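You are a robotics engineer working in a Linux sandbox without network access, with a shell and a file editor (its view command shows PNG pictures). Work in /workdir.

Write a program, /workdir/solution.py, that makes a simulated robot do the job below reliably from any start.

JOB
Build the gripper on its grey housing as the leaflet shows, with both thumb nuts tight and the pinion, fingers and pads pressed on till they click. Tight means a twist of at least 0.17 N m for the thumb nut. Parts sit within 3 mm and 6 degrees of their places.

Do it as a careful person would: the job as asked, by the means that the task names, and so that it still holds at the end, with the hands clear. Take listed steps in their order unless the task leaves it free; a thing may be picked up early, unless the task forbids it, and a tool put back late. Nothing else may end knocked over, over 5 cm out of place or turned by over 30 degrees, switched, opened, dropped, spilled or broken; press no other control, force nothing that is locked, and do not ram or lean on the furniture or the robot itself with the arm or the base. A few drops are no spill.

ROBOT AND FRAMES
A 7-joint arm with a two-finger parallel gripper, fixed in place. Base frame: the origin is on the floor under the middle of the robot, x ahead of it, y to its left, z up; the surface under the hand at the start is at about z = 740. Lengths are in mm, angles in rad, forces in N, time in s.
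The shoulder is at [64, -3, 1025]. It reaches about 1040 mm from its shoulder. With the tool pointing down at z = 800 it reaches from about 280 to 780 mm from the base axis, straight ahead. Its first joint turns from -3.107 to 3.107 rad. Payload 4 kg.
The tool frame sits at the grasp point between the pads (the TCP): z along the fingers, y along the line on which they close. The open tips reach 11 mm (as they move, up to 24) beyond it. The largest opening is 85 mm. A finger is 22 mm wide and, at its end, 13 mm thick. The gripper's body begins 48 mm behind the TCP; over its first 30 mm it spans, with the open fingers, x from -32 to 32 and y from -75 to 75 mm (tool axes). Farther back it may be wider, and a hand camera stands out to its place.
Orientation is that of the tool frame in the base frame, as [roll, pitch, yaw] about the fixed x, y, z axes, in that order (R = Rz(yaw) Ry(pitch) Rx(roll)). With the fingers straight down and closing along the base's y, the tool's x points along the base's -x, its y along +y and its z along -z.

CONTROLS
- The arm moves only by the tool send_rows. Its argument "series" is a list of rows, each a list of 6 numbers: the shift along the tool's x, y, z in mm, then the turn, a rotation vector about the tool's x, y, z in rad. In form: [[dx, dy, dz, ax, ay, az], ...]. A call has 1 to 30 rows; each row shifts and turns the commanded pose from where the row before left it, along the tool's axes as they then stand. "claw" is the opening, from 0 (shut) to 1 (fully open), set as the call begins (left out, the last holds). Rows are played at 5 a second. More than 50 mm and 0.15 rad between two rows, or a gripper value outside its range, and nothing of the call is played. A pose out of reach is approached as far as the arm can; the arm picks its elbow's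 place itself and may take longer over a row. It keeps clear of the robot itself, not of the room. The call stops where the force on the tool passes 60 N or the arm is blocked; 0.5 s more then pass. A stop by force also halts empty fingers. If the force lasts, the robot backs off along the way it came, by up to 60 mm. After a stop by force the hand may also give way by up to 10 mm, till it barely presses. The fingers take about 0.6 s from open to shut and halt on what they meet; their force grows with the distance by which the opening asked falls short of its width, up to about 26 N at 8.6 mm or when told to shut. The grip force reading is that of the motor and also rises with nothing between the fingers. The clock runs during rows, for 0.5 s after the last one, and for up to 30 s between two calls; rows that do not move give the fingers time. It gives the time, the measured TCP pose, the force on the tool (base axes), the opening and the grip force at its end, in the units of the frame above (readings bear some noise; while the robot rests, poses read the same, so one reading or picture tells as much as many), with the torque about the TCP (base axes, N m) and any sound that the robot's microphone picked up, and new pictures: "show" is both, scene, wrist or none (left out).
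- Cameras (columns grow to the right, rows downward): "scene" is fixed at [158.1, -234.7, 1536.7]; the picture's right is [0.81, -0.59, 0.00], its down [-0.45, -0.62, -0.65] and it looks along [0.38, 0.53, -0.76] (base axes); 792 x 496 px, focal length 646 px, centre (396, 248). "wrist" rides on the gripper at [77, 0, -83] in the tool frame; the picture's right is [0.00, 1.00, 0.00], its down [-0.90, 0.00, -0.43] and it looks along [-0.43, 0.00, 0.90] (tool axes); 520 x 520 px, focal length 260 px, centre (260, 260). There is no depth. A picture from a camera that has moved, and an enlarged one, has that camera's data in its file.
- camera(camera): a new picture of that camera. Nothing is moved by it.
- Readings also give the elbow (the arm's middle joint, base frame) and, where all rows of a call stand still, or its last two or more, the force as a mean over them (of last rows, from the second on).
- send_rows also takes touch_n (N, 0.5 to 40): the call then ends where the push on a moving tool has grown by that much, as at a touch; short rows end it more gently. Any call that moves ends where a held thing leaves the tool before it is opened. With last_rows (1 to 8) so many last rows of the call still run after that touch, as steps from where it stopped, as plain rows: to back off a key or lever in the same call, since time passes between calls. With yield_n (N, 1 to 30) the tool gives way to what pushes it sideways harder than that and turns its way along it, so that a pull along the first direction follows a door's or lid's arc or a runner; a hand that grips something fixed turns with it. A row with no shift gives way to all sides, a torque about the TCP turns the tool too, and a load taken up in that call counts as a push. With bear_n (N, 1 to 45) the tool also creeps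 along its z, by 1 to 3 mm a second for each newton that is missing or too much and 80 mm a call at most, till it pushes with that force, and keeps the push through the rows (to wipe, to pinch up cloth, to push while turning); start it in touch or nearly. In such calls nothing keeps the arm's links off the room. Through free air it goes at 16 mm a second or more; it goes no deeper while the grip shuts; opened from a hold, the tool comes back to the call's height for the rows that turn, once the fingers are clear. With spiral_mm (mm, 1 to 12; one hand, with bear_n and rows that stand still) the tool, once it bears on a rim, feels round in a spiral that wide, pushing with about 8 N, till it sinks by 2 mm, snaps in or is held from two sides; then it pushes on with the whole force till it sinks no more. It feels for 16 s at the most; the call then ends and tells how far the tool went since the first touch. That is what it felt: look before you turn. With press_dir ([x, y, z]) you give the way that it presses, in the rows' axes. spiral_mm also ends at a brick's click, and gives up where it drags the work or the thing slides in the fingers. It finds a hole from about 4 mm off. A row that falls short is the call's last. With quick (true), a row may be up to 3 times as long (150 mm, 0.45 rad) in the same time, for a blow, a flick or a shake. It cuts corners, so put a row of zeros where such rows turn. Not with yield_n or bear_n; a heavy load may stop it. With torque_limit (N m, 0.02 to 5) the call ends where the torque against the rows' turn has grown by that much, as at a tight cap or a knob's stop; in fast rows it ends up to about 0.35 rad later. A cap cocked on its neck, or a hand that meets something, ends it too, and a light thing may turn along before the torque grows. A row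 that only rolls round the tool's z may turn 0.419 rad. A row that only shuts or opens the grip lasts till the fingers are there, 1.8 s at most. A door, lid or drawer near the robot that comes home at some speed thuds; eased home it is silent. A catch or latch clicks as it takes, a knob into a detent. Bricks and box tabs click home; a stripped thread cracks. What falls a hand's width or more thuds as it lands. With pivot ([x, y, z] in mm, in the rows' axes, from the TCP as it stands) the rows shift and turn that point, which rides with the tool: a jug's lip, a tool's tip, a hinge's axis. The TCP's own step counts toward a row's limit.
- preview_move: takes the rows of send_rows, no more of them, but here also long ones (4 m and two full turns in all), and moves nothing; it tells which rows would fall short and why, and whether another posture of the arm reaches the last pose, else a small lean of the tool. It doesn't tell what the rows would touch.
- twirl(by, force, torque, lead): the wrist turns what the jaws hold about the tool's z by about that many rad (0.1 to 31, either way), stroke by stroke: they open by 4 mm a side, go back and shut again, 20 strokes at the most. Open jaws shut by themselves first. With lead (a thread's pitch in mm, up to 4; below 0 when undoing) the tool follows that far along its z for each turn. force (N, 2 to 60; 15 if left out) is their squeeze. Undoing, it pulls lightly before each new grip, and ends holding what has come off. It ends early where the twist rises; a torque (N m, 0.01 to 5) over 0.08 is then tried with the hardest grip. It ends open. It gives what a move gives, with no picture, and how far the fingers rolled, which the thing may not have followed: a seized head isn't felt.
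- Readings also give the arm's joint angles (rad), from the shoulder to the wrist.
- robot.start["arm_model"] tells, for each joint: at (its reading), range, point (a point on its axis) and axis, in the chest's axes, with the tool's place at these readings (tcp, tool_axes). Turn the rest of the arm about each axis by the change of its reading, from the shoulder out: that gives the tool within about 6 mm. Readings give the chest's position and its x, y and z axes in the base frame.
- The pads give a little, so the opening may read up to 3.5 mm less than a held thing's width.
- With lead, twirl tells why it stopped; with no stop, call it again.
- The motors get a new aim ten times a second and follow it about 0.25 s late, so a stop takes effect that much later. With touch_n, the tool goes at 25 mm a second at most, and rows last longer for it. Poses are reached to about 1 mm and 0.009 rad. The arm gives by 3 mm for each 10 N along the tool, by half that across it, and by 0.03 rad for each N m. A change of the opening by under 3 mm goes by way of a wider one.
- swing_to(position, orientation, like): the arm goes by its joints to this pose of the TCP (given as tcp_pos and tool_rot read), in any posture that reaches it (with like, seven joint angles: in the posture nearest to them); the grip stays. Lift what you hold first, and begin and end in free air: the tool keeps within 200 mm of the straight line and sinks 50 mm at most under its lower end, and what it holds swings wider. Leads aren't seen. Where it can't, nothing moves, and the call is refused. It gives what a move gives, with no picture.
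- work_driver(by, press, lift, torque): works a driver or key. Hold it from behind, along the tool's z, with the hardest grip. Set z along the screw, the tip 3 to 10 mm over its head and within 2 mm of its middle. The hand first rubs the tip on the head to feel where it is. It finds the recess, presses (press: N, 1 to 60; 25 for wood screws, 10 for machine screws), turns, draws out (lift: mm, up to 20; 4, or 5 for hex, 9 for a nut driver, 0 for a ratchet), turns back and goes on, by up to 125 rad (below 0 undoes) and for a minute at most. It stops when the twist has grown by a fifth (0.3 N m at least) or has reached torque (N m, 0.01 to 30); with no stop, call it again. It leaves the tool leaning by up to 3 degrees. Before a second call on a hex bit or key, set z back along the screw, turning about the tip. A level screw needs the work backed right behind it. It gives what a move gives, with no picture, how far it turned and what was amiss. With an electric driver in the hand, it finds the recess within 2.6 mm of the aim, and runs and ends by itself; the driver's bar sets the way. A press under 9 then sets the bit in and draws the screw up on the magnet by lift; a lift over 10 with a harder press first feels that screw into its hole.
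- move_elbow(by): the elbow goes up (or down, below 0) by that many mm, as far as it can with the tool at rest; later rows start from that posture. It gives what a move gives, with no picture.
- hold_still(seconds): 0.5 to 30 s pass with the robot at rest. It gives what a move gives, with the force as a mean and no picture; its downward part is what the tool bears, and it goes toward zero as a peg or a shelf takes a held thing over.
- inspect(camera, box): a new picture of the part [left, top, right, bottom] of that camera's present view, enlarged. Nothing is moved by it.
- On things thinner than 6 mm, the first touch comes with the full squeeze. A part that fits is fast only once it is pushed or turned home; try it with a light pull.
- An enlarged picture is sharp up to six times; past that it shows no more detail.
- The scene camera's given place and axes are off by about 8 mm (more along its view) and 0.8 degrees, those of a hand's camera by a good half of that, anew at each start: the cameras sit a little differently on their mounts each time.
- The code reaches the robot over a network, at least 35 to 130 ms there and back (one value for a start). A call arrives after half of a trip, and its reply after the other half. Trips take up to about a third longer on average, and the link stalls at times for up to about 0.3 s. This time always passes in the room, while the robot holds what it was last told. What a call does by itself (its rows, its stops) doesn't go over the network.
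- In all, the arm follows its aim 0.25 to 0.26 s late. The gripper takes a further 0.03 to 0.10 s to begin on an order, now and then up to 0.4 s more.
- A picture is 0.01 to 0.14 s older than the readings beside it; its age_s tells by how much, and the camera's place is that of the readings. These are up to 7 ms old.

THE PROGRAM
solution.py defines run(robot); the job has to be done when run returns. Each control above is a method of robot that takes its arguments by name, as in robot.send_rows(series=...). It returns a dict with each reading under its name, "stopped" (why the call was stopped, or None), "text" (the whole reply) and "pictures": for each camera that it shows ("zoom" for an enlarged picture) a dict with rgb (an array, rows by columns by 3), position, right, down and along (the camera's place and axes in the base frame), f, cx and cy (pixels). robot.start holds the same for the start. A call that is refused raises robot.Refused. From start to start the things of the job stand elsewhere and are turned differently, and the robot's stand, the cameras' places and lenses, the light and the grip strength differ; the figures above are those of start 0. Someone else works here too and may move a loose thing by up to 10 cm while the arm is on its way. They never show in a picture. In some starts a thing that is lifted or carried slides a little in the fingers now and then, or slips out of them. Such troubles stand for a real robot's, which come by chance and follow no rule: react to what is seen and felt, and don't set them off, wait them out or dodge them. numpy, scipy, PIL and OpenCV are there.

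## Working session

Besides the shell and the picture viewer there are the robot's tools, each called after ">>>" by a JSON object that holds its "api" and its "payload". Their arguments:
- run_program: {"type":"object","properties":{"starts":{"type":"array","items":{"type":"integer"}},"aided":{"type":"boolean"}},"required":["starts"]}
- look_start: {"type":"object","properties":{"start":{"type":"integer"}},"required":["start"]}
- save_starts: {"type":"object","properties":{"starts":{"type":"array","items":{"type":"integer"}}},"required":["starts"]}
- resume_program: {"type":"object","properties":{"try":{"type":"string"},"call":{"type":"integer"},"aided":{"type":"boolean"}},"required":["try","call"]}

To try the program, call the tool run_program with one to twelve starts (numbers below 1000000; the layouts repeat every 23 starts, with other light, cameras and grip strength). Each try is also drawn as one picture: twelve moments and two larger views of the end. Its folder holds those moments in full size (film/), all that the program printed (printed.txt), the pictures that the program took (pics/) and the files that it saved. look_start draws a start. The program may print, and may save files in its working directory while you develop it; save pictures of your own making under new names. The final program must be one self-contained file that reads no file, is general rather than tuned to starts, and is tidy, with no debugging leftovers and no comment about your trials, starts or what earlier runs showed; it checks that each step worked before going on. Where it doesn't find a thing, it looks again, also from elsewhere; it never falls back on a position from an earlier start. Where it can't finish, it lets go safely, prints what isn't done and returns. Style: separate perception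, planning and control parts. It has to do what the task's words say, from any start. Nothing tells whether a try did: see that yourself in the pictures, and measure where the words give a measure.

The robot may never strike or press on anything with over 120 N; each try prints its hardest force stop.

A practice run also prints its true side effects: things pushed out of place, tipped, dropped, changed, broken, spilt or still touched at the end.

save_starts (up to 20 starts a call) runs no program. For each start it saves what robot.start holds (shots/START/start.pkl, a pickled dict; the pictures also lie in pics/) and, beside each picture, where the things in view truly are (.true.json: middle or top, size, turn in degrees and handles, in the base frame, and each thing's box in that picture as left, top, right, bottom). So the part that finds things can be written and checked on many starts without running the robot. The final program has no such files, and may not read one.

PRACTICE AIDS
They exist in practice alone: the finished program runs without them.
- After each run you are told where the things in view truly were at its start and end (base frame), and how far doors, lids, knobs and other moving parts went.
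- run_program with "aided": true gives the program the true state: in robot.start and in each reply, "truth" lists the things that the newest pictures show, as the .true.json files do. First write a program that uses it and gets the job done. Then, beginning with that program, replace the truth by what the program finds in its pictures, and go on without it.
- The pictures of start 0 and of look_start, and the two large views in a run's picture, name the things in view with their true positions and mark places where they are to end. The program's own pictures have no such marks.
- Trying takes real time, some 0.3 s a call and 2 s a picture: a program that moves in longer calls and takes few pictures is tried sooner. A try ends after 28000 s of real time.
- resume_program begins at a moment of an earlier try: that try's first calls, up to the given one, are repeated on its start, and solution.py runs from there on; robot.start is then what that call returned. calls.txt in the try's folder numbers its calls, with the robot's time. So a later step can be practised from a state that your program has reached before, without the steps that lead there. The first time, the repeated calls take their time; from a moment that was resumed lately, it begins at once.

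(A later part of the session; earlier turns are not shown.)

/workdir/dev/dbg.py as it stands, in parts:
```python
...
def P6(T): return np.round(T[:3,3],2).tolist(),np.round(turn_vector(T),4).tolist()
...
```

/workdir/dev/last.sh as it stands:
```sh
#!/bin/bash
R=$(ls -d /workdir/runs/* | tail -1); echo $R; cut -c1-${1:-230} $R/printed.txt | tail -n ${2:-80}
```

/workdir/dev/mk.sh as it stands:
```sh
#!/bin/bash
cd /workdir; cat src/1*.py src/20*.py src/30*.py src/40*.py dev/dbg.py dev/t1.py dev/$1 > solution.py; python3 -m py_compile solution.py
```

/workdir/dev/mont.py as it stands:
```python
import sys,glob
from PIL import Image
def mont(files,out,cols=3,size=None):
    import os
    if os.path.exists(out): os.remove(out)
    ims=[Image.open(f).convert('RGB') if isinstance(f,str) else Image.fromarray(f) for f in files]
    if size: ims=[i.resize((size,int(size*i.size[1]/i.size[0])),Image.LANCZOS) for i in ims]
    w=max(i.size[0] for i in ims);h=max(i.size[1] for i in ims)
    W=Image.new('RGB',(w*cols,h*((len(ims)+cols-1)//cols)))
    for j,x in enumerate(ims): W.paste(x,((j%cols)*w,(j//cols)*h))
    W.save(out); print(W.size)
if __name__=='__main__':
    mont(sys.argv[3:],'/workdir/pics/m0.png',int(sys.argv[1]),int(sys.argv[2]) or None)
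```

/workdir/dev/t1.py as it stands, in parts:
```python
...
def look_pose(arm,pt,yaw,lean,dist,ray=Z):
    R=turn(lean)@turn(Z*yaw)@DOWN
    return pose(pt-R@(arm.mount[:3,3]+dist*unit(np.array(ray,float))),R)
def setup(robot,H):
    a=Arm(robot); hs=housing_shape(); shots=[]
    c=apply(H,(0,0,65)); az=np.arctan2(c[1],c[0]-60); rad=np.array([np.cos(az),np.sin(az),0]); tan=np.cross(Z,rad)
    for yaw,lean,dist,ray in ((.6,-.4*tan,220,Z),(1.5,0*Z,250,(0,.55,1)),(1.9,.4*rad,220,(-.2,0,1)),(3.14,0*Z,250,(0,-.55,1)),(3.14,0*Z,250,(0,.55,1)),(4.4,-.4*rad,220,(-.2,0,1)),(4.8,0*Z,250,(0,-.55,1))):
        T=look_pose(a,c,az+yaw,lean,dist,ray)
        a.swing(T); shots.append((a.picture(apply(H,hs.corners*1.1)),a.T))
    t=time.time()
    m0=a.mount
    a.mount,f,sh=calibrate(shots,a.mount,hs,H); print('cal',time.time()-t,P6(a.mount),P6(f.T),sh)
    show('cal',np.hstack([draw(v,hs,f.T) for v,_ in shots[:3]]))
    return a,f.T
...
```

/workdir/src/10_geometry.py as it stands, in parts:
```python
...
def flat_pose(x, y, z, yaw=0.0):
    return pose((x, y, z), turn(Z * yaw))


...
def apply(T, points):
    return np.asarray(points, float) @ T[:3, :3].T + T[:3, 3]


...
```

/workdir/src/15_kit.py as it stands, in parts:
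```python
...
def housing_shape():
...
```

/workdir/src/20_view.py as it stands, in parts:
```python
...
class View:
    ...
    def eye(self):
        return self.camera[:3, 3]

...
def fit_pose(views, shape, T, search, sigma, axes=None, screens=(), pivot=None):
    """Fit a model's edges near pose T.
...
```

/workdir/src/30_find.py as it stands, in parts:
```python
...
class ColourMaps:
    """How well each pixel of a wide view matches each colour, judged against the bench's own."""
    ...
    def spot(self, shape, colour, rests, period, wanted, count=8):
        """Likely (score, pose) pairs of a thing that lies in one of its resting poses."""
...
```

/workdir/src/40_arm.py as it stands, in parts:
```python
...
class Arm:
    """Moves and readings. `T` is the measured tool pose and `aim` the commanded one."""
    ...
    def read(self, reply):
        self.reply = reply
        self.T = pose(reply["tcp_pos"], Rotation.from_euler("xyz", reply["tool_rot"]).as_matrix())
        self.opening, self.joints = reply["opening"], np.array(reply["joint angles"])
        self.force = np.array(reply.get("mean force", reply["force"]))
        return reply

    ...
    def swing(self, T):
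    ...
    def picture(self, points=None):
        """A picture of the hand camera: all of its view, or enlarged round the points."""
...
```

```bash
cd /workdir; dev/last.sh 260 200; ls runs/010_start17
```

```text
/workdir/runs/010_start17
  #1 swing  t=16.3 p=[592.1, 204.9, 955.3] F=[-0.8, 0.1, -0.9] o=85.4
  #3 swing  t=20.7 p=[700.3, 262.5, 940.4] F=[0.3, 0.2, 0.2] o=85.4
  #5 swing  t=24.0 p=[596.1, 136.9, 939.2] F=[-0.6, 0.6, -0.2] o=85.4
  #7 swing  t=28.0 p=[562.0, 25.1, 941.5] F=[-0.1, 0.0, -0.1] o=85.4
  #9 swing  t=30.3 p=[492.2, 256.2, 941.0] F=[-0.4, 0.9, -0.1] o=85.4
  #11 swing  t=34.5 p=[584.7, 181.1, 939.3] F=[0.1, 0.4, 0.1] o=85.4
  #13 swing  t=38.3 p=[740.5, 136.5, 941.1] F=[-0.4, -0.2, 0.4] o=85.4
cal 2.5561885833740234 ([74.64, 0.81, -90.57], [-0.3499, -0.3522, 1.5351]) ([597.63, 169.8, 742.79], [-0.0, -0.0, -1.5577]) [np.float64(0.1847002067539628), np.float64(0.20117845117845118), np.float64(0.13953488372093023), np.float64(0.17662337662337663), np.f
STATE [[0.006512203944851, -0.901274258608699, -0.43320007152483303, 74.63938574989363], [0.9999743270780939, 0.007164433964872986, 0.00012677017183423465, 0.8105016420754547], [0.002989378613384369, -0.43318977556644006, 0.9012977765201704, -90.57294214426769
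  #15 swing  t=45.3 p=[402.5, 338.1, 900.1] F=[-0.5, -0.1, -0.6] o=85.4
  #16 send_ {'claw': 0.4} t=46.5 p=[402.7, 338.1, 900.1] F=[0.05, 0.07, 0.02] o=34.2
  #17 swing  t=47.9 p=[403.4, 338.3, 812.4] F=[0.2, -0.2, 0.1] o=34.2
servo ([404.81, 335.92, 740.0], [0.0, 0.0, -1.4493]) 0.6523297491039427
  #19 send_ {'touch_n': 8} t=50.2 p=[404.0, 335.2, 781.4] F=[-0.07, 0.23, -0.05] o=34.2
err ([-0.61, -0.9, 0.93], [-0.0036, -0.003, 0.0013])
  #20 send_ {'claw': 0.0} t=51.2 p=[404.1, 335.3, 781.6] F=[-0.15, 0.02, 0.42] o=20.3
  #21 send_  t=52.8 p=[404.8, 336.9, 899.4] F=[-0.12, 0.08, 0.05] o=20.3
inhand servo ([-1.34, 0.74, 2.59], [0.001, 0.0199, -0.037]) 0.625 0.6954022988505747 256
  #23 swing  t=55.0 p=[597.8, 178.9, 899.4] F=[0.2, 0.1, -0.6] o=20.3
  #24 swing  t=56.3 p=[597.6, 178.4, 826.4] F=[-0.5, -2.6, -0.6] o=20.3
   part off ([0.75, 0.24, 16.21], [0.0, 0.001, 0.0004])
  #25 send_ {'touch_n': 6} t=58.2 p=[597.5, 178.6, 807.2] F=[-0.84, -1.23, 4.68] o=20.3 stopped in row 3: the force on the tool changed by as much as was asked; the commanded pose now lies on the row's line, as far along as the tool got
   part off ([0.55, 0.22, -2.99], [0.002, 0.001, 0.0004])
  #26 send_ {'claw': 0.35294117647058826} t=59.2 p=[597.4, 178.6, 807.2] F=[0.41, 0.04, -0.03] o=29.9
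  #27 send_  t=60.4 p=[598.3, 178.3, 878.0] F=[-0.1, 1.2, -0.5] o=29.9
placed servo ([-0.29, 1.6, 0.13], [-0.0018, -0.006, 0.0064]) 0.9359605911330049
  #29 swing  t=66.7 p=[501.5, 316.2, 887.2] F=[-0.7, 0.3, 0.5] o=29.9
pin ([541.73, 314.3, 740.0], [-0.0, -0.0, 2.7594]) 0.9655172413793104 0.9900990099009901
  #31 swing  t=69.3 p=[541.9, 314.6, 900.1] F=[-0.1, -0.2, -0.3] o=29.9
  #32 send_ {'claw': 0.35294117647058826} t=70.0 p=[541.8, 314.6, 900.0] F=[0.14, 0.01, -0.27] o=29.9
  #33 swing  t=71.5 p=[541.7, 314.4, 802.6] F=[-0.4, -0.9, -0.4] o=29.9
pinion ([541.36, 312.7, 740.0], [-0.0, -0.0, 2.7607]) 0.6990950226244343
  #35 send_ {'touch_n': 8} t=73.9 p=[540.4, 312.6, 772.8] F=[0.1, -0.19, -0.12] o=29.9
err ([-0.88, -0.38, 0.15], [-0.0036, -0.0, 0.0017])
  #36 send_ {'claw': 0.0} t=74.9 p=[540.5, 312.7, 773.0] F=[0.04, 0.1, 0.12] o=16.0
  #37 send_  t=76.7 p=[542.3, 313.2, 900.6] F=[-0.16, -0.16, 0.7] o=16.0
inhand pinion ([-0.14, 1.21, 0.14], [0.0041, -0.0092, 0.0011]) 0.4868913857677903 0.39 267
  #39 swing  t=79.4 p=[596.9, 170.4, 900.8] F=[0.5, 0.2, 1.2] o=16.0
  #40 swing  t=81.3 p=[597.0, 169.5, 853.7] F=[-0.1, 0.0, -0.2] o=16.0
   part off ([-0.34, 0.01, 11.21], [-0.0, -0.0, 0.0012])
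  #41 send_ {'touch_n': 5} t=82.5 p=[597.0, 169.2, 847.9] F=[-0.6, -0.1, 0.3] o=16.0 stopped in row 1: the force on the tool changed by as much as was asked; the commanded pose now lies on the row's line, as far along as the tool got
   part off ([-0.52, 0.24, 5.41], [-0.0, -0.0, 0.0012])
  #42 send_ {'bear_n': 10} t=85.1 p=[598.3, 169.5, 847.6] F=[-1.74, -1.19, 9.23] o=16.0
   part off ([-1.47, -0.92, 5.12], [-0.0039, 0.0031, 0.0012])
  #43 send_ {'bear_n': 18} t=87.7 p=[601.0, 170.2, 846.0] F=[-0.58, -0.65, 16.28] o=15.6
   part off ([-3.34, -3.45, 3.53], [-0.0137, 0.0084, 0.0012])
  #44 send_ {'bear_n': 26} t=90.2 p=[603.2, 170.6, 845.6] F=[-0.83, -1.27, 24.78] o=15.6
   part off ([-4.98, -5.29, 3.14], [-0.0192, 0.0128, 0.0002])
  #45 send_  t=91.4 p=[602.0, 170.8, 845.9] F=[2.54, 0.57, 13.77] o=15.6
   part off ([-3.8, -4.64, 3.43], [-0.0168, 0.0094, 0.0002])
  #46 send_ {'claw': 0.3058823529411765} t=93.3 p=[602.0, 170.9, 846.4] F=[0.06, -0.19, 0.18] o=25.6
  #47 send_  t=94.5 p=[598.0, 169.6, 902.5] F=[-0.1, 0.4, -0.6] o=25.6
placed pinion ([0.04, -0.53, -1.3], [-0.0009, 0.0002, 0.0278]) 0.16704805491990846
  #49 swing  t=99.3 p=[400.3, 27.6, 899.9] F=[-0.8, 1.0, 0.2] o=25.6
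  #50 send_ {'claw': 0.3058823529411765} t=100.1 p=[400.4, 27.7, 899.9] F=[-0.12, 0.06, -0.06] o=25.6
  #51 swing  t=101.8 p=[400.2, 28.0, 808.4] F=[0.3, 0.7, -0.6] o=25.6
blue ([399.0, 28.97, 740.0], [-0.0, -0.0, 0.2587]) 0.6598360655737705
  #53 send_ {'touch_n': 8} t=104.2 p=[398.0, 29.4, 777.2] F=[-0.21, 0.4, -0.12] o=25.6
err ([-0.67, 0.85, 1.3], [0.0016, -0.004, 0.0059])
  #54 send_ {'claw': 0.0} t=105.2 p=[398.1, 29.5, 777.3] F=[-0.18, 0.09, 0.29] o=11.8
  #55 send_  t=107.0 p=[397.1, 28.1, 900.3] F=[-0.1, 0.05, 0.57] o=11.8
inhand blue ([-1.32, -1.5, 3.81], [0.0231, -0.0051, -0.0043]) 0.8736141906873615 0.9105960264900662 451
  #57 swing  t=111.3 p=[597.4, 131.9, 899.7] F=[0.3, -0.2, -0.8] o=11.8
  #58 swing  t=112.4 p=[597.6, 131.6, 858.2] F=[1.0, -0.3, 0.3] o=11.8
   part off ([-0.15, -0.03, 14.41], [0.003, -0.0, -0.0042])
  #59 send_ {'touch_n': 4} t=113.7 p=[597.9, 131.8, 849.9] F=[0.4, -1.1, 0.1] o=11.8 stopped in row 1: the force on the tool changed by as much as was asked; the commanded pose now lies on the row's line, as far along as the tool got
   part off ([0.05, -0.33, 6.11], [0.003, -0.0, -0.0042])
  #60 send_ {'bear_n': 6} t=116.3 p=[598.3, 131.9, 849.8] F=[-1.14, -0.42, 5.38] o=11.8
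   part off ([0.22, -0.92, 6.01], [-0.002, -0.002, -0.0032])
inhand bluein ([-0.76, -1.55, 1.87], [-0.0451, -0.004, -0.0003]) 0.7376681614349776 0.7046979865771812 446
  #62 send_  t=117.7 p=[598.1, 131.8, 849.8] F=[0.32, -0.04, 3.38] o=11.8
  #63 send_ {'claw': 0.25882352941176473} t=118.7 p=[597.1, 131.7, 847.7] F=[0.08, -0.01, 0.54] o=22.2
  #64 send_  t=119.9 p=[596.0, 132.1, 918.7] F=[-0.3, -0.4, 0.0] o=22.2
placed blue ([-0.2, 0.94, -1.49], [-0.0022, -0.0099, -0.0088]) 0.36995515695067266
  #66 swing  t=129.1 p=[538.8, 373.7, 899.7] F=[0.0, 0.1, -0.1] o=22.2
  #67 send_ {'claw': 0.3058823529411765} t=130.0 p=[538.8, 373.7, 899.8] F=[-0.26, 0.09, -0.04] o=25.7
  #68 swing  t=131.4 p=[539.1, 373.7, 808.4] F=[0.5, 0.7, -0.2] o=25.7
red ([542.51, 371.28, 740.0], [-0.0, -0.0, 1.7223]) 0.5276679841897233
  #70 send_ {'touch_n': 8} t=133.8 p=[541.6, 371.4, 778.0] F=[0.01, 0.03, 0.01] o=25.7
err ([0.88, 0.25, 0.5], [0.0036, -0.002, 0.0049])
  #71 send_ {'claw': 0.0} t=134.8 p=[541.7, 371.5, 778.2] F=[-0.01, 0.32, 0.18] o=11.9
  #72 send_  t=136.6 p=[542.3, 372.2, 898.5] F=[0.05, -0.54, 0.53] o=11.9
inhand red ([0.22, -1.49, 0.04], [-0.0367, -0.0108, -0.0136]) 0.27202072538860106 0.21153846153846154 386
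  #74 swing  t=146.1 p=[598.6, 207.9, 898.3] F=[-0.3, -0.4, -0.8] o=11.9
  #75 swing  t=147.2 p=[597.9, 207.7, 857.8] F=[0.8, -0.2, 0.2] o=11.9
   part off ([-0.1, -0.03, 13.21], [0.002, 0.002, 0.0018])
  #76 send_ {'touch_n': 4} t=148.5 p=[598.1, 207.9, 850.7] F=[-0.7, 0.1, 0.7] o=11.9 stopped in row 1: the force on the tool changed by as much as was asked; the commanded pose now lies on the row's line, as far along as the tool got
   part off ([-0.3, 0.09, 6.11], [0.0, 0.002, 0.0018])
  #77 send_ {'bear_n': 6} t=151.1 p=[598.6, 208.1, 850.6] F=[-0.89, -0.29, 5.41] o=11.9
   part off ([-0.53, 0.79, 6.01], [0.005, 0.003, 0.0018])
inhand redin ([0.43, -1.32, 0.95], [-0.0307, -0.0195, -0.0197]) 0.2620320855614973 0.35570469798657717 374
  #79 send_  t=152.4 p=[598.7, 208.0, 850.6] F=[-1.06, -0.54, 3.55] o=11.9
  #80 send_ {'claw': 0.25882352941176473} t=153.8 p=[598.5, 208.0, 850.5] F=[-0.02, 0.41, 0.15] o=22.3
  #81 send_  t=155.1 p=[599.6, 208.1, 921.4] F=[0.3, 0.3, 0.2] o=22.3
placed red ([0.51, -1.0, 0.77], [0.0029, 0.0048, 0.0244]) 0.48238897396630936
  #83 swing  t=161.1 p=[681.4, 214.6, 900.1] F=[-0.2, 0.3, 0.9] o=22.3
  #84 send_ {'claw': 0.8470588235294118} t=162.3 p=[680.6, 214.2, 899.3] F=[0.13, 0.11, 0.08] o=72.6
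  #85 swing  t=163.8 p=[681.6, 214.4, 790.7] F=[0.0, 0.0, -0.2] o=72.6
cover ([682.24, 214.47, 740.0], [0.0, 0.0, 1.7282]) 0.3853658536585366
  #87 send_ {'touch_n': 8} t=166.1 p=[682.5, 215.0, 760.7] F=[0.13, -0.16, -0.13] o=72.6
err ([0.48, 0.34, 0.32], [0.0004, 0.0, 0.0022])
  #88 send_ {'claw': 0.0} t=167.6 p=[682.6, 215.2, 761.2] F=[-0.12, 0.13, 1.31] o=57.6
  #89 send_  t=169.4 p=[682.7, 214.2, 899.0] F=[-0.18, -0.05, -1.07] o=57.6
inhand cover ([0.05, -0.75, -1.07], [0.0051, -0.0507, -0.0051]) 0.6061538461538462 0.544973544973545 325
  #91 swing  t=171.6 p=[597.7, 170.2, 899.7] F=[0.9, -0.3, -1.9] o=57.6
  #92 swing  t=172.6 p=[597.3, 169.5, 865.6] F=[-0.1, -0.2, -2.0] o=57.6
   part off ([-0.78, 0.3, 27.81], [-0.002, -0.0, 0.0053])
inhand coverh ([-0.22, -1.11, 1.23], [0.0059, -0.0217, -0.0038]) 0.6448598130841121 0.6864864864864865 321
  #94 swing  t=173.7 p=[596.8, 171.1, 873.4] F=[-0.2, 0.2, -2.1] o=57.6
  #95 swing  t=174.6 p=[597.2, 170.6, 860.3] F=[-2.5, -1.9, 9.1] o=57.6
   part off ([-0.17, -0.83, 23.76], [-0.0011, -0.0077, 0.0026])
  #96 send_ {'touch_n': 4} t=175.6 p=[596.9, 170.3, 860.6] F=[-0.4, -0.1, 1.0] o=57.6 stopped in row 1: the force on the tool changed by as much as was asked; the commanded pose now lies on the row's line, as far along as the tool got
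   part off ([-0.57, -0.52, 24.07], [-0.0011, -0.0027, -0.0004])
  #97 send_ {'bear_n': 6} t=178.2 p=[596.9, 170.7, 860.3] F=[-1.55, -0.93, 3.81] o=57.6
   part off ([-0.14, -0.53, 23.77], [-0.0011, -0.0037, 0.0036])
  #98 send_  t=179.4 p=[596.7, 170.7, 860.3] F=[-0.87, -0.6, 2.28] o=57.6
  #99 send_ {'claw': 0.8} t=180.8 p=[596.6, 170.7, 860.4] F=[-0.03, -0.12, -0.07] o=68.2
  #100 send_  t=182.0 p=[596.5, 170.1, 927.0] F=[-0.4, -0.1, -0.8] o=68.2
placed cover ([-0.29, -0.38, 0.56], [0.002, 0.008, 0.002]) 0.1724137931034483
calls.txt
d001_cal.png
d002_servo.png
d003_servo_placed.png
d004_pinion.png
d005_pinion_placed.png
d006_blue.png
d007_bluein.png
d008_blue_placed.png
d009_red.png
d010_redin.png
d011_red_placed.png
d012_cover.png
d013_coverh.png
d014_cover_placed.png
film
film.png
pics
printed.txt
solution.py
```

View /workdir/runs/010_start17/film.png

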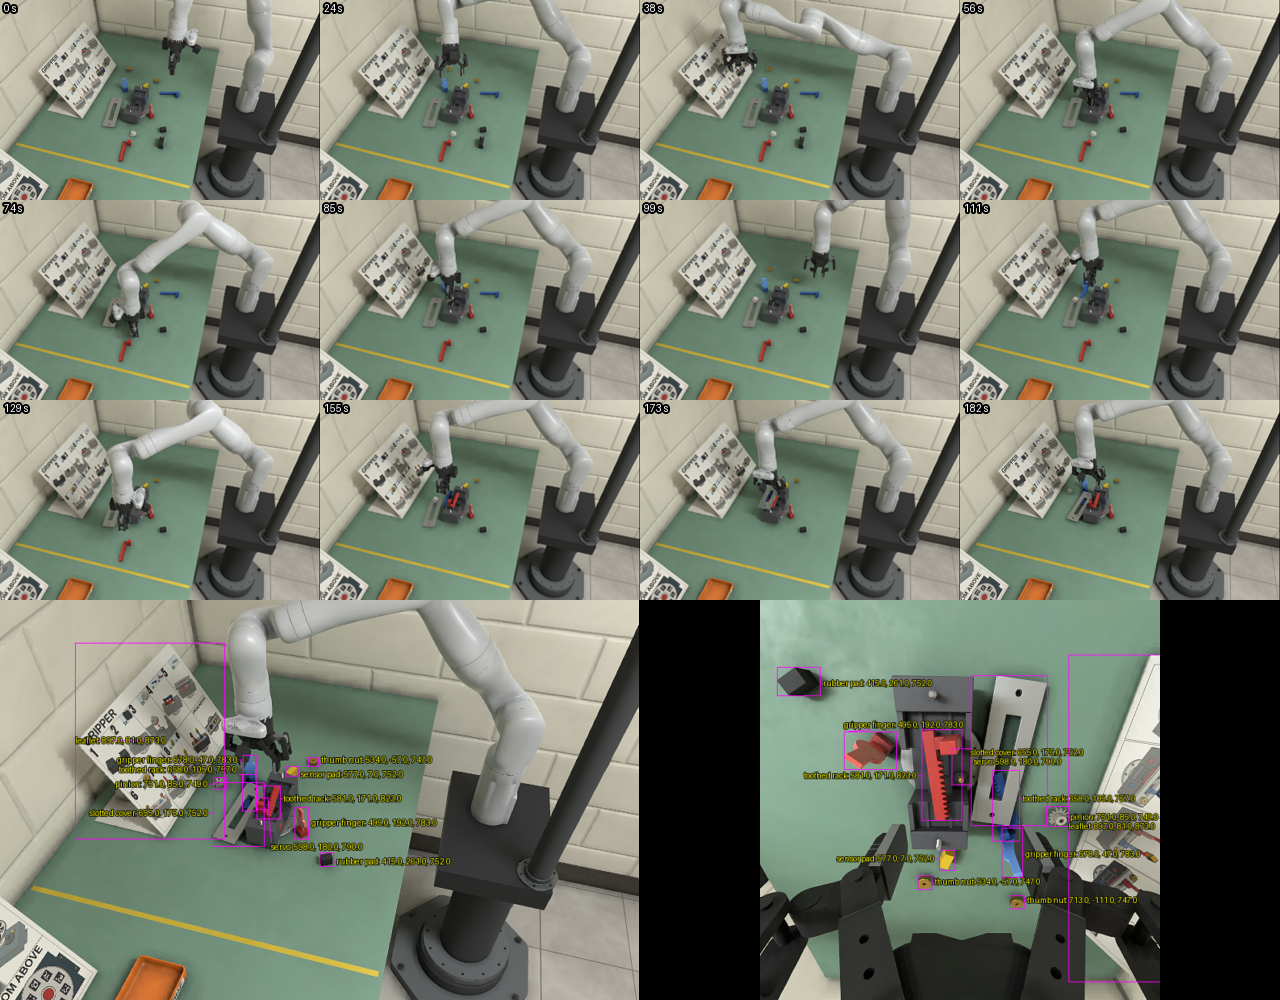

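View /workdir/runs/010_start17/d001_cal.png

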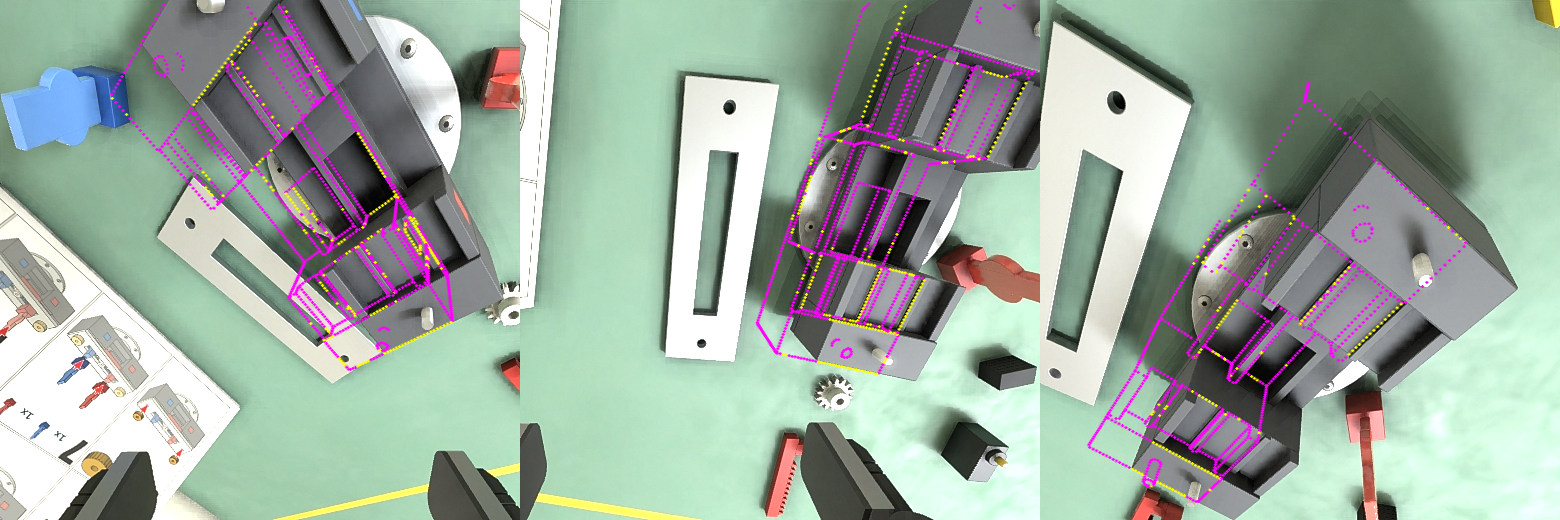

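```bash
cd /workdir; ls runs/010_start17/pics | head -20; cat runs/010_start17/pics/$(ls runs/010_start17/pics | grep json | sed -n 3p); echo; head -c 1500 runs/010_start17/calls.txt; grep -h '^cal' runs/010_start17/printed.txt
```

```text
000_scene.json
000_scene.png
000_wrist.json
000_wrist.png
003_zoom.json
003_zoom.png
005_zoom.json
005_zoom.png
008_zoom.json
008_zoom.png
010_zoom.json
010_zoom.png
013_zoom.json
013_zoom.png
015_zoom.json
015_zoom.png
018_zoom.json
018_zoom.png
023_zoom.json
023_zoom.png
{"position": [519.0, 136.6, 1008.0], "right": [-0.737, 0.6387, -0.2211], "down": [0.3508, 0.641, 0.6827], "along": [0.5778, 0.4256, -0.6964], "f": 392.4, "cx": 290.2, "cy": 393.0, "age_s": 0.096}
1 16.3 s swing_to
2 16.4 s inspect
3 20.7 s swing_to
4 20.8 s inspect
5 24.0 s swing_to
6 24.0 s inspect
7 28.0 s swing_to
8 28.1 s inspect
9 30.3 s swing_to
10 30.4 s inspect
11 34.5 s swing_to
12 34.6 s inspect
13 38.3 s swing_to
14 38.4 s inspect
15 45.3 s swing_to
16 46.5 s send_rows
17 47.9 s swing_to
18 48.0 s inspect
19 50.2 s send_rows
20 51.2 s send_rows
21 52.8 s send_rows
22 52.9 s inspect
23 55.0 s swing_to
24 56.3 s swing_to
25 58.2 s send_rows
26 59.2 s send_rows
27 60.4 s send_rows
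28 60.5 s inspect
29 66.7 s swing_to
30 66.8 s inspect
31 69.3 s swing_to
32 70.0 s send_rows
33 71.5 s swing_to
34 71.6 s inspect
35 73.9 s send_rows
36 74.9 s send_rows
37 76.7 s send_rows
38 76.8 s inspect
39 79.4 s swing_to
40 81.3 s swing_to
41 82.5 s send_rows
42 85.1 s send_rows
43 87.7 s send_rows
44 90.2 s send_rows
45 91.4 s send_rows
46 93.3 s send_rows
47 94.5 s send_rows
48 94.5 s inspect
49 99.3 s swing_to
50 100.1 s send_rows
51 101.8 s swing_to
52 101.9 s inspect
53 104.2 s send_rows
54 105.2 s send_rows
55 107.0 s send_rows
56 107.1 s inspect
57 111.3 s swing_to
58 112.4 s swing_to
59 113.7 s send_rows
60 116.3 s send_rows
61 116.4 s inspect
62 117.7 s send_rows
63 118.7 s send_rows
64 119.9 s send_rows
65 120.0 s inspect
66 129.1 s swing_to
67 130.0 s send_rows
68 131.4 s swing_to
69 131.5 s inspect
70 133.8 s send_rows
71 134.8 s send_rows
72 136.6 s send_rows
73 136.7 s inspect
74 146.1 s swing_to
75 147.2 s swing_to
76 148.5 s send_rows
77 151.1 s send_rows
78 15cal 2.5561885833740234 ([74.64, 0.81, -90.57], [-0.3499, -0.3522, 1.5351]) ([597.63, 169.8, 742.79], [-0.0, -0.0, -1.5577]) [np.float64(0.1847002067539628), np.float64(0.20117845117845118), np.float64(0.13953488372093023), np.float64(0.17662337662337663), np.float64(0.2648401826484018), np.float64(0.161217587373168), np.float64(0.15931593159315932)]
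```

```bash
cd /workdir; python3 - <<'EOF'
s=open('dev/t1.py').read()
s=s.replace("""    a=Arm(robot); hs=housing_shape(); shots=[]
""","""    a=Arm(robot); hs=housing_shape(); shots=[]
    a.swing(look_pose(a,apply(H,(0,0,65)),np.pi,0*Z,300,(-.2,0,1))); v=a.picture()
    sc,T=ColourMaps(v).spot(hs,'grey',[np.eye(4)],np.pi,lambda p:np.linalg.norm(p[:2]-H[:2,3])<120,5)[0]
    if T[:3,0]@H[:3,0]<0: T=T@flat_pose(0,0,0,np.pi)
    f=fit_pose([v],hs,T,(6,6,0,0,0,.08),(5,5,.01,1e-4,1e-4,.1)); H=f.T; print('wide',sc,P6(H),f.share)
""").replace("P6(f.T),sh)","P6(f.T),np.round(sh,2))")
open('dev/t1.py','w').write(s)
EOF
dev/mk.sh e3.py
```

```text
(no output)
```

>>> {"api": "run_program", "payload": {"starts": [17], "aided": true}}

```text
start 17: the program ran to its end; ended at 183 s after 103 calls; force stops 0; side effects: none; picture: runs/011_start17/film.png
truly, at the start (base frame, mm): servo middle [403.0, 338.0, 764.0], turned -83.0 degrees; slotted cover middle [681.0, 214.0, 744.0], turned 98.0 degrees; toothed rack middle [544.0, 413.0, 757.0], turned 98.0 degrees; toothed rack middle [440.0, 27.0, 757.0], turned 14.0 degrees; pinion middle [542.0, 315.0, 749.0], turned 157.0 degrees; gripper finger middle [495.0, 192.0, 783.0], turned 50.0 degrees; rubber pad middle [415.0, 261.0, 752.0], turned 117.0 degrees; thumb nut middle [713.0, -111.0, 747.0], turned -13.0 degrees; gripper finger middle [676.0, 53.0, 783.0], turned -50.0 degrees; sensor pad middle [577.0, 7.0, 752.0], turned 159.0 degrees; thumb nut middle [534.0, -57.0, 747.0], turned -168.0 degrees
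truly, at the end (base frame, mm): servo middle [572.0, 180.0, 790.0], turned -90.0 degrees; slotted cover middle [572.0, 171.0, 819.0], turned 90.0 degrees; toothed rack middle [562.0, 168.0, 821.0], turned -90.0 degrees; toothed rack middle [583.0, 171.0, 821.0], turned 90.0 degrees; pinion middle [572.0, 170.0, 816.0], turned 123.0 degrees; gripper finger middle [495.0, 192.0, 783.0], turned 50.0 degrees; rubber pad middle [415.0, 261.0, 752.0], turned 117.0 degrees; thumb nut middle [713.0, -111.0, 747.0], turned -13.0 degrees; gripper finger middle [676.0, 53.0, 783.0], turned -50.0 degrees; sensor pad middle [577.0, 7.0, 752.0], turned 159.0 degrees; thumb nut middle [534.0, -57.0, 747.0], turned -168.0 degrees; leaflet middle [897.0, 81.0, 873.0], turned -91.0 degrees
18, 5.33] o=12.0
   part off ([-0.25, 0.48, 6.8], [-0.0, -0.005, 0.0003])
inhand redin ([0.1, 0.5, 0.33], [-0.0182, 0.0039, -0.0088]) 0.582089552238806 0.5426829268292683 402
  #81 send_  t=151.8 p=[573.2, 208.6, 849.0] F=[-1.08, 0.22, 3.58] o=12.0
  #82 send_ {'claw': 0.25882352941176473} t=153.3 p=[573.2, 208.5, 849.0] F=[-0.15, -0.2, 0.23] o=22.0
  #83 send_  t=154.4 p=[573.7, 208.7, 919.3] F=[-0.5, -0.8, 1.1] o=22.0
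placed red ([2.11, -1.66, -3.05], [0.0052, 0.0026, -0.0061]) 0.39092495636998253
  #85 swing  t=160.5 p=[681.1, 214.4, 900.0] F=[1.0, 0.0, -0.1] o=22.0
  #86 send_ {'claw': 0.8470588235294118} t=161.7 p=[681.1, 214.4, 899.7] F=[0.1, -0.24, 0.07] o=72.3
  #87 swing  t=163.2 p=[681.1, 214.4, 790.3] F=[0.9, -0.4, 0.5] o=72.3
cover ([680.66, 214.18, 740.0], [-0.0, 0.0, 1.716]) 0.9806295399515739
  #89 send_ {'touch_n': 8} t=165.5 p=[680.7, 214.5, 760.4] F=[0.13, 0.29, 0.11] o=72.3
err ([0.31, 0.09, 0.62], [0.0036, 0.0, 0.005])
  #90 send_ {'claw': 0.0} t=167.0 p=[680.7, 214.5, 760.8] F=[0.1, -0.04, 0.64] o=58.0
  #91 send_  t=168.8 p=[681.6, 214.7, 898.1] F=[-0.31, -0.33, -1.19] o=58.0
inhand cover ([-0.1, 0.17, -0.32], [0.0025, 0.0071, -0.0074]) 0.9096209912536443 0.966183574879227 343
  #93 swing  t=171.3 p=[572.3, 170.4, 898.4] F=[-0.7, 0.4, -1.2] o=58.0
  #94 swing  t=172.4 p=[571.8, 170.2, 862.7] F=[-0.4, -0.5, -2.7] o=58.0
   part off ([-0.33, 0.12, 27.7], [0.003, 0.004, -0.0011])
inhand coverh ([-0.15, 0.18, -0.44], [-0.0101, 0.0007, -0.0086]) 0.8348348348348348 0.9390862944162437 333
  #96 swing  t=173.4 p=[572.1, 170.8, 872.3] F=[-0.3, 0.0, -1.8] o=58.0
  #97 swing  t=174.3 p=[572.3, 170.9, 852.8] F=[0.2, -0.1, -1.8] o=58.0
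   part off ([0.3, -0.06, 17.37], [-0.0001, 0.0007, -0.0027])
  #98 send_ {'touch_n': 4} t=176.0 p=[571.7, 170.6, 835.5] F=[-0.7, 0.0, -2.1] o=58.0 stopped in row 2: the force on the tool changed by as much as was asked; the commanded pose now lies on the row's line, as far along as the tool got
   part off ([-0.01, 0.58, 0.07], [0.0019, 0.0007, -0.0027])
  #99 send_ {'bear_n': 6} t=178.6 p=[572.6, 171.0, 835.3] F=[-0.28, -0.02, 3.78] o=58.0
   part off ([0.44, -0.48, -0.14], [-0.0061, -0.0013, -0.0017])
  #100 send_  t=179.8 p=[572.3, 171.0, 835.3] F=[0.19, 0.21, 3.21] o=58.0
  #101 send_ {'claw': 0.8} t=181.2 p=[572.3, 171.0, 835.3] F=[-0.06, -0.18, 0.11] o=68.3
  #102 send_  t=182.5 p=[571.9, 169.8, 901.3] F=[-0.2, 0.7, -0.1] o=68.3
placed cover ([0.41, -0.38, 0.09], [0.0009, 0.0003, -0.0023]) 0.9142156862745098
```

```bash
cd /workdir; dev/last.sh 220 200 | grep -v swing
```

```text
/workdir/runs/011_start17
wide 0.8239374160766602 ([574.15, 169.99, 740.0], [0.0, -0.0, -1.5707]) 0.47560975609756095
cal 2.5590221881866455 ([74.95, -0.58, -87.07], [-0.3522, -0.3522, 1.546]) ([571.78, 170.14, 740.3], [0.0, -0.0, -1.5716]) [0.63 0.77 0.68 0.67 0.78 0.78 0.72]
STATE [[-0.003869088549338487, -0.9009387933847935, -0.43392893511282415, 74.94737863900819], [0.9999921143336945, -0.00387430564317912, -0.0008723681621488581, -0.5787943662341591], [-0.0008952230026525724, -0.433928888
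  #18 send_ {'claw': 0.4} t=47.0 p=[402.6, 338.3, 900.5] F=[0.18, -0.31, 0.0] o=34.4
servo ([403.25, 337.37, 740.0], [0.0, 0.0, -1.4615]) 0.953405017921147
  #21 send_ {'touch_n': 8} t=50.7 p=[402.9, 336.6, 781.1] F=[0.4, -0.06, -0.05] o=34.4
err ([-0.73, -0.43, 1.23], [0.0006, -0.003, -0.0009])
  #22 send_ {'claw': 0.0} t=51.7 p=[402.8, 336.6, 781.1] F=[-0.32, -0.21, -0.27] o=20.1
  #23 send_  t=53.3 p=[402.7, 338.1, 899.4] F=[-0.22, 0.06, 0.15] o=20.1
inhand servo ([0.14, -0.15, -0.24], [-0.0015, 0.0216, 0.0062]) 0.9494584837545126 0.9742268041237113 277
   part off ([-0.21, -0.23, 17.1], [-0.003, -0.002, -0.002])
  #27 send_ {'touch_n': 6} t=58.6 p=[572.0, 179.5, 807.0] F=[-0.2, -0.6, 0.6] o=20.1 stopped in row 2: the force on the tool changed by as much as was asked; the commanded pose now lies on the row's line, as far along as
   part off ([-0.01, 0.07, -0.4], [-0.003, -0.002, -0.002])
  #28 send_ {'claw': 0.35294117647058826} t=59.6 p=[572.0, 179.5, 806.9] F=[-0.02, 0.1, 0.31] o=30.1
  #29 send_  t=60.8 p=[572.4, 178.8, 878.2] F=[-0.7, 0.3, 0.5] o=30.1
placed servo ([-0.42, 0.19, 0.62], [0.0027, -0.0046, 0.0017]) 0.8916256157635468
pin ([542.41, 314.97, 740.0], [-0.0, -0.0, 2.7477]) 0.9741379310344828 1.0
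  #34 send_ {'claw': 0.35294117647058826} t=70.4 p=[542.3, 314.6, 900.1] F=[0.04, 0.1, -0.11] o=30.1
pinion ([542.2, 314.98, 740.0], [-0.0, 0.0, 2.7479]) 0.8741418764302059
  #37 send_ {'touch_n': 8} t=74.2 p=[541.0, 314.6, 772.7] F=[0.19, 0.14, -0.11] o=30.1
err ([-1.24, -0.25, 0.25], [0.0004, -0.0, -0.0001])
  #38 send_ {'claw': 0.0} t=75.2 p=[541.0, 314.6, 772.8] F=[-0.19, 0.07, 0.44] o=15.9
  #39 send_  t=77.1 p=[543.2, 315.2, 900.4] F=[-0.41, -0.15, 0.69] o=15.9
inhand pinion ([0.16, -0.13, 0.38], [-0.0011, -0.0064, 0.0005]) 0.9154929577464789 0.9719626168224299 284
   part off ([-0.32, -0.34, 10.9], [-0.0035, -0.0012, 0.0013])
  #43 send_ {'touch_n': 5} t=81.6 p=[571.4, 169.8, 839.5] F=[-0.3, -0.7, 0.1] o=15.2 heard: snap stopped in row 2: the force on the tool changed by as much as was asked; the commanded pose now lies on the row's line, as 
   part off ([-0.64, -0.59, -0.4], [-0.0035, -0.0012, 0.0013])
  #44 send_ {'bear_n': 10} t=84.2 p=[572.0, 170.0, 839.7] F=[-2.97, -1.02, 9.41] o=15.2
   part off ([-1.0, -1.15, -0.19], [-0.0043, -0.0006, 0.0003])
  #45 send_ {'bear_n': 18} t=86.8 p=[572.3, 169.9, 839.4] F=[-3.89, -1.6, 16.58] o=15.2
   part off ([-1.4, -1.38, -0.49], [-0.0082, 0.0025, -0.0007])
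  #46 send_ {'bear_n': 26} t=89.4 p=[572.9, 170.0, 838.7] F=[-6.62, -2.36, 25.09] o=14.8
   part off ([-1.76, -1.88, -1.19], [-0.0095, 0.0009, -0.0007])
  #47 send_  t=90.6 p=[572.7, 170.0, 838.8] F=[-1.41, -1.8, 12.61] o=14.8
   part off ([-1.62, -1.78, -1.09], [-0.0103, 0.0016, -0.0017])
  #48 send_ {'claw': 0.3058823529411765} t=92.0 p=[572.5, 170.0, 838.8] F=[-0.48, -0.1, 0.15] o=25.8
  #49 send_  t=93.2 p=[570.3, 169.4, 898.5] F=[-0.8, -0.2, 0.3] o=25.8
placed pinion ([1.31, 0.82, -0.14], [0.0147, -0.01, 0.0404]) 0.4074074074074074
  #52 send_ {'claw': 0.3058823529411765} t=98.8 p=[400.7, 27.9, 899.8] F=[0.06, 0.11, 0.09] o=25.8
blue ([401.44, 27.91, 740.0], [-0.0, -0.0, 0.2465]) 0.9282786885245902
  #55 send_ {'touch_n': 8} t=102.9 p=[400.9, 28.4, 776.3] F=[-0.04, -0.15, 0.0] o=25.8
err ([-0.61, 0.4, 2.2], [-0.0006, -0.003, 0.0027])
  #56 send_ {'claw': 0.0} t=103.9 p=[400.9, 28.4, 776.3] F=[0.02, -0.11, 0.12] o=11.8
  #57 send_  t=105.7 p=[399.7, 26.7, 900.6] F=[-0.35, -0.26, 0.68] o=11.8
inhand blue ([0.32, 0.13, 0.44], [0.0276, 0.0003, -0.0013]) 0.9072847682119205 0.9435215946843853 453
   part off ([-0.46, 0.11, 13.6], [-0.001, -0.0002, -0.0055])
  #61 send_ {'touch_n': 4} t=112.6 p=[570.6, 132.3, 840.5] F=[-0.4, -0.4, 1.2] o=11.8 stopped in row 2: the force on the tool changed by as much as was asked; the commanded pose now lies on the row's line, as far along a
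   part off ([0.14, 0.58, 0.1], [0.001, -0.0002, -0.0055])
  #62 send_ {'bear_n': 6} t=115.2 p=[571.0, 132.4, 840.5] F=[-1.4, -0.16, 5.32] o=11.8
   part off ([0.24, 0.11, 0.1], [-0.001, -0.0002, -0.0035])
inhand bluein ([0.36, -0.38, -0.64], [-0.0379, -0.002, -0.0013]) 0.8277404921700223 0.7946127946127947 447
  #64 send_  t=116.6 p=[571.0, 132.4, 840.5] F=[-1.43, -0.15, 4.14] o=11.8
  #65 send_ {'claw': 0.25882352941176473} t=118.0 p=[570.9, 132.3, 840.4] F=[-0.08, 0.27, 0.29] o=22.1
  #66 send_  t=119.2 p=[569.8, 132.2, 909.5] F=[0.3, -0.6, -0.6] o=22.1
placed blue ([0.49, -0.37, -0.36], [-0.0264, -0.0014, -0.0047]) 0.8558558558558559
  #69 send_ {'claw': 0.3058823529411765} t=129.4 p=[539.0, 373.9, 900.2] F=[-0.04, -0.3, 0.07] o=26.0
red ([539.73, 374.26, 740.0], [0.0, -0.0, 1.7139]) 0.7758620689655172
  #72 send_ {'touch_n': 8} t=133.2 p=[538.8, 374.3, 778.0] F=[0.08, 0.01, -0.05] o=26.0
err ([0.92, 0.17, 0.5], [-0.0006, 0.002, 0.0016])
  #73 send_ {'claw': 0.0} t=134.2 p=[538.9, 374.3, 778.1] F=[-0.03, -0.07, 0.32] o=12.0
  #74 send_  t=136.0 p=[539.9, 374.7, 899.3] F=[-0.05, 0.03, -0.04] o=12.0
inhand red ([0.01, -0.05, -0.66], [-0.0103, -0.0142, 0.0043]) 0.7223587223587223 0.6049382716049383 407
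   part off ([-0.3, -0.02, 13.5], [-0.0, -0.001, 0.0003])
  #78 send_ {'touch_n': 4} t=147.9 p=[572.7, 208.8, 849.2] F=[-0.3, -0.3, 0.5] o=12.0 stopped in row 1: the force on the tool changed by as much as was asked; the commanded pose now lies on the row's line, as far along a
   part off ([-0.6, -0.02, 7.1], [-0.0, -0.001, 0.0003])
  #79 send_ {'bear_n': 6} t=150.5 p=[573.2, 208.6, 848.9] F=[-1.35, 0.18, 5.33] o=12.0
   part off ([-0.25, 0.48, 6.8], [-0.0, -0.005, 0.0003])
inhand redin ([0.1, 0.5, 0.33], [-0.0182, 0.0039, -0.0088]) 0.582089552238806 0.5426829268292683 402
  #81 send_  t=151.8 p=[573.2, 208.6, 849.0] F=[-1.08, 0.22, 3.58] o=12.0
  #82 send_ {'claw': 0.25882352941176473} t=153.3 p=[573.2, 208.5, 849.0] F=[-0.15, -0.2, 0.23] o=22.0
  #83 send_  t=154.4 p=[573.7, 208.7, 919.3] F=[-0.5, -0.8, 1.1] o=22.0
placed red ([2.11, -1.66, -3.05], [0.0052, 0.0026, -0.0061]) 0.39092495636998253
  #86 send_ {'claw': 0.8470588235294118} t=161.7 p=[681.1, 214.4, 899.7] F=[0.1, -0.24, 0.07] o=72.3
cover ([680.66, 214.18, 740.0], [-0.0, 0.0, 1.716]) 0.9806295399515739
  #89 send_ {'touch_n': 8} t=165.5 p=[680.7, 214.5, 760.4] F=[0.13, 0.29, 0.11] o=72.3
err ([0.31, 0.09, 0.62], [0.0036, 0.0, 0.005])
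  #90 send_ {'claw': 0.0} t=167.0 p=[680.7, 214.5, 760.8] F=[0.1, -0.04, 0.64] o=58.0
  #91 send_  t=168.8 p=[681.6, 214.7, 898.1] F=[-0.31, -0.33, -1.19] o=58.0
inhand cover ([-0.1, 0.17, -0.32], [0.0025, 0.0071, -0.0074]) 0.9096209912536443 0.966183574879227 343
   part off ([-0.33, 0.12, 27.7], [0.003, 0.004, -0.0011])
inhand coverh ([-0.15, 0.18, -0.44], [-0.0101, 0.0007, -0.0086]) 0.8348348348348348 0.9390862944162437 333
   part off ([0.3, -0.06, 17.37], [-0.0001, 0.0007, -0.0027])
  #98 send_ {'touch_n': 4} t=176.0 p=[571.7, 170.6, 835.5] F=[-0.7, 0.0, -2.1] o=58.0 stopped in row 2: the force on the tool changed by as much as was asked; the commanded pose now lies on the row's line, as far along a
   part off ([-0.01, 0.58, 0.07], [0.0019, 0.0007, -0.0027])
  #99 send_ {'bear_n': 6} t=178.6 p=[572.6, 171.0, 835.3] F=[-0.28, -0.02, 3.78] o=58.0
   part off ([0.44, -0.48, -0.14], [-0.0061, -0.0013, -0.0017])
  #100 send_  t=179.8 p=[572.3, 171.0, 835.3] F=[0.19, 0.21, 3.21] o=58.0
  #101 send_ {'claw': 0.8} t=181.2 p=[572.3, 171.0, 835.3] F=[-0.06, -0.18, 0.11] o=68.3
  #102 send_  t=182.5 p=[571.9, 169.8, 901.3] F=[-0.2, 0.7, -0.1] o=68.3
placed cover ([0.41, -0.38, 0.09], [0.0009, 0.0003, -0.0023]) 0.9142156862745098
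```

```bash
cd /workdir; R=runs/011_start17; python3 dev/mont.py 3 520 $R/d00{4,5,7,8}_*.png $R/d01{0,1}_*.png; grep -n snap $R/printed.txt
```

```text
(1560, 1040)
43:  #43 send_ {'touch_n': 5} t=81.6 p=[571.4, 169.8, 839.5] F=[-0.3, -0.7, 0.1] o=15.2 heard: snap stopped in row 2: the force on the tool changed by as much as was asked; the commanded pose now lies on the row's line, as far along as the tool got
```

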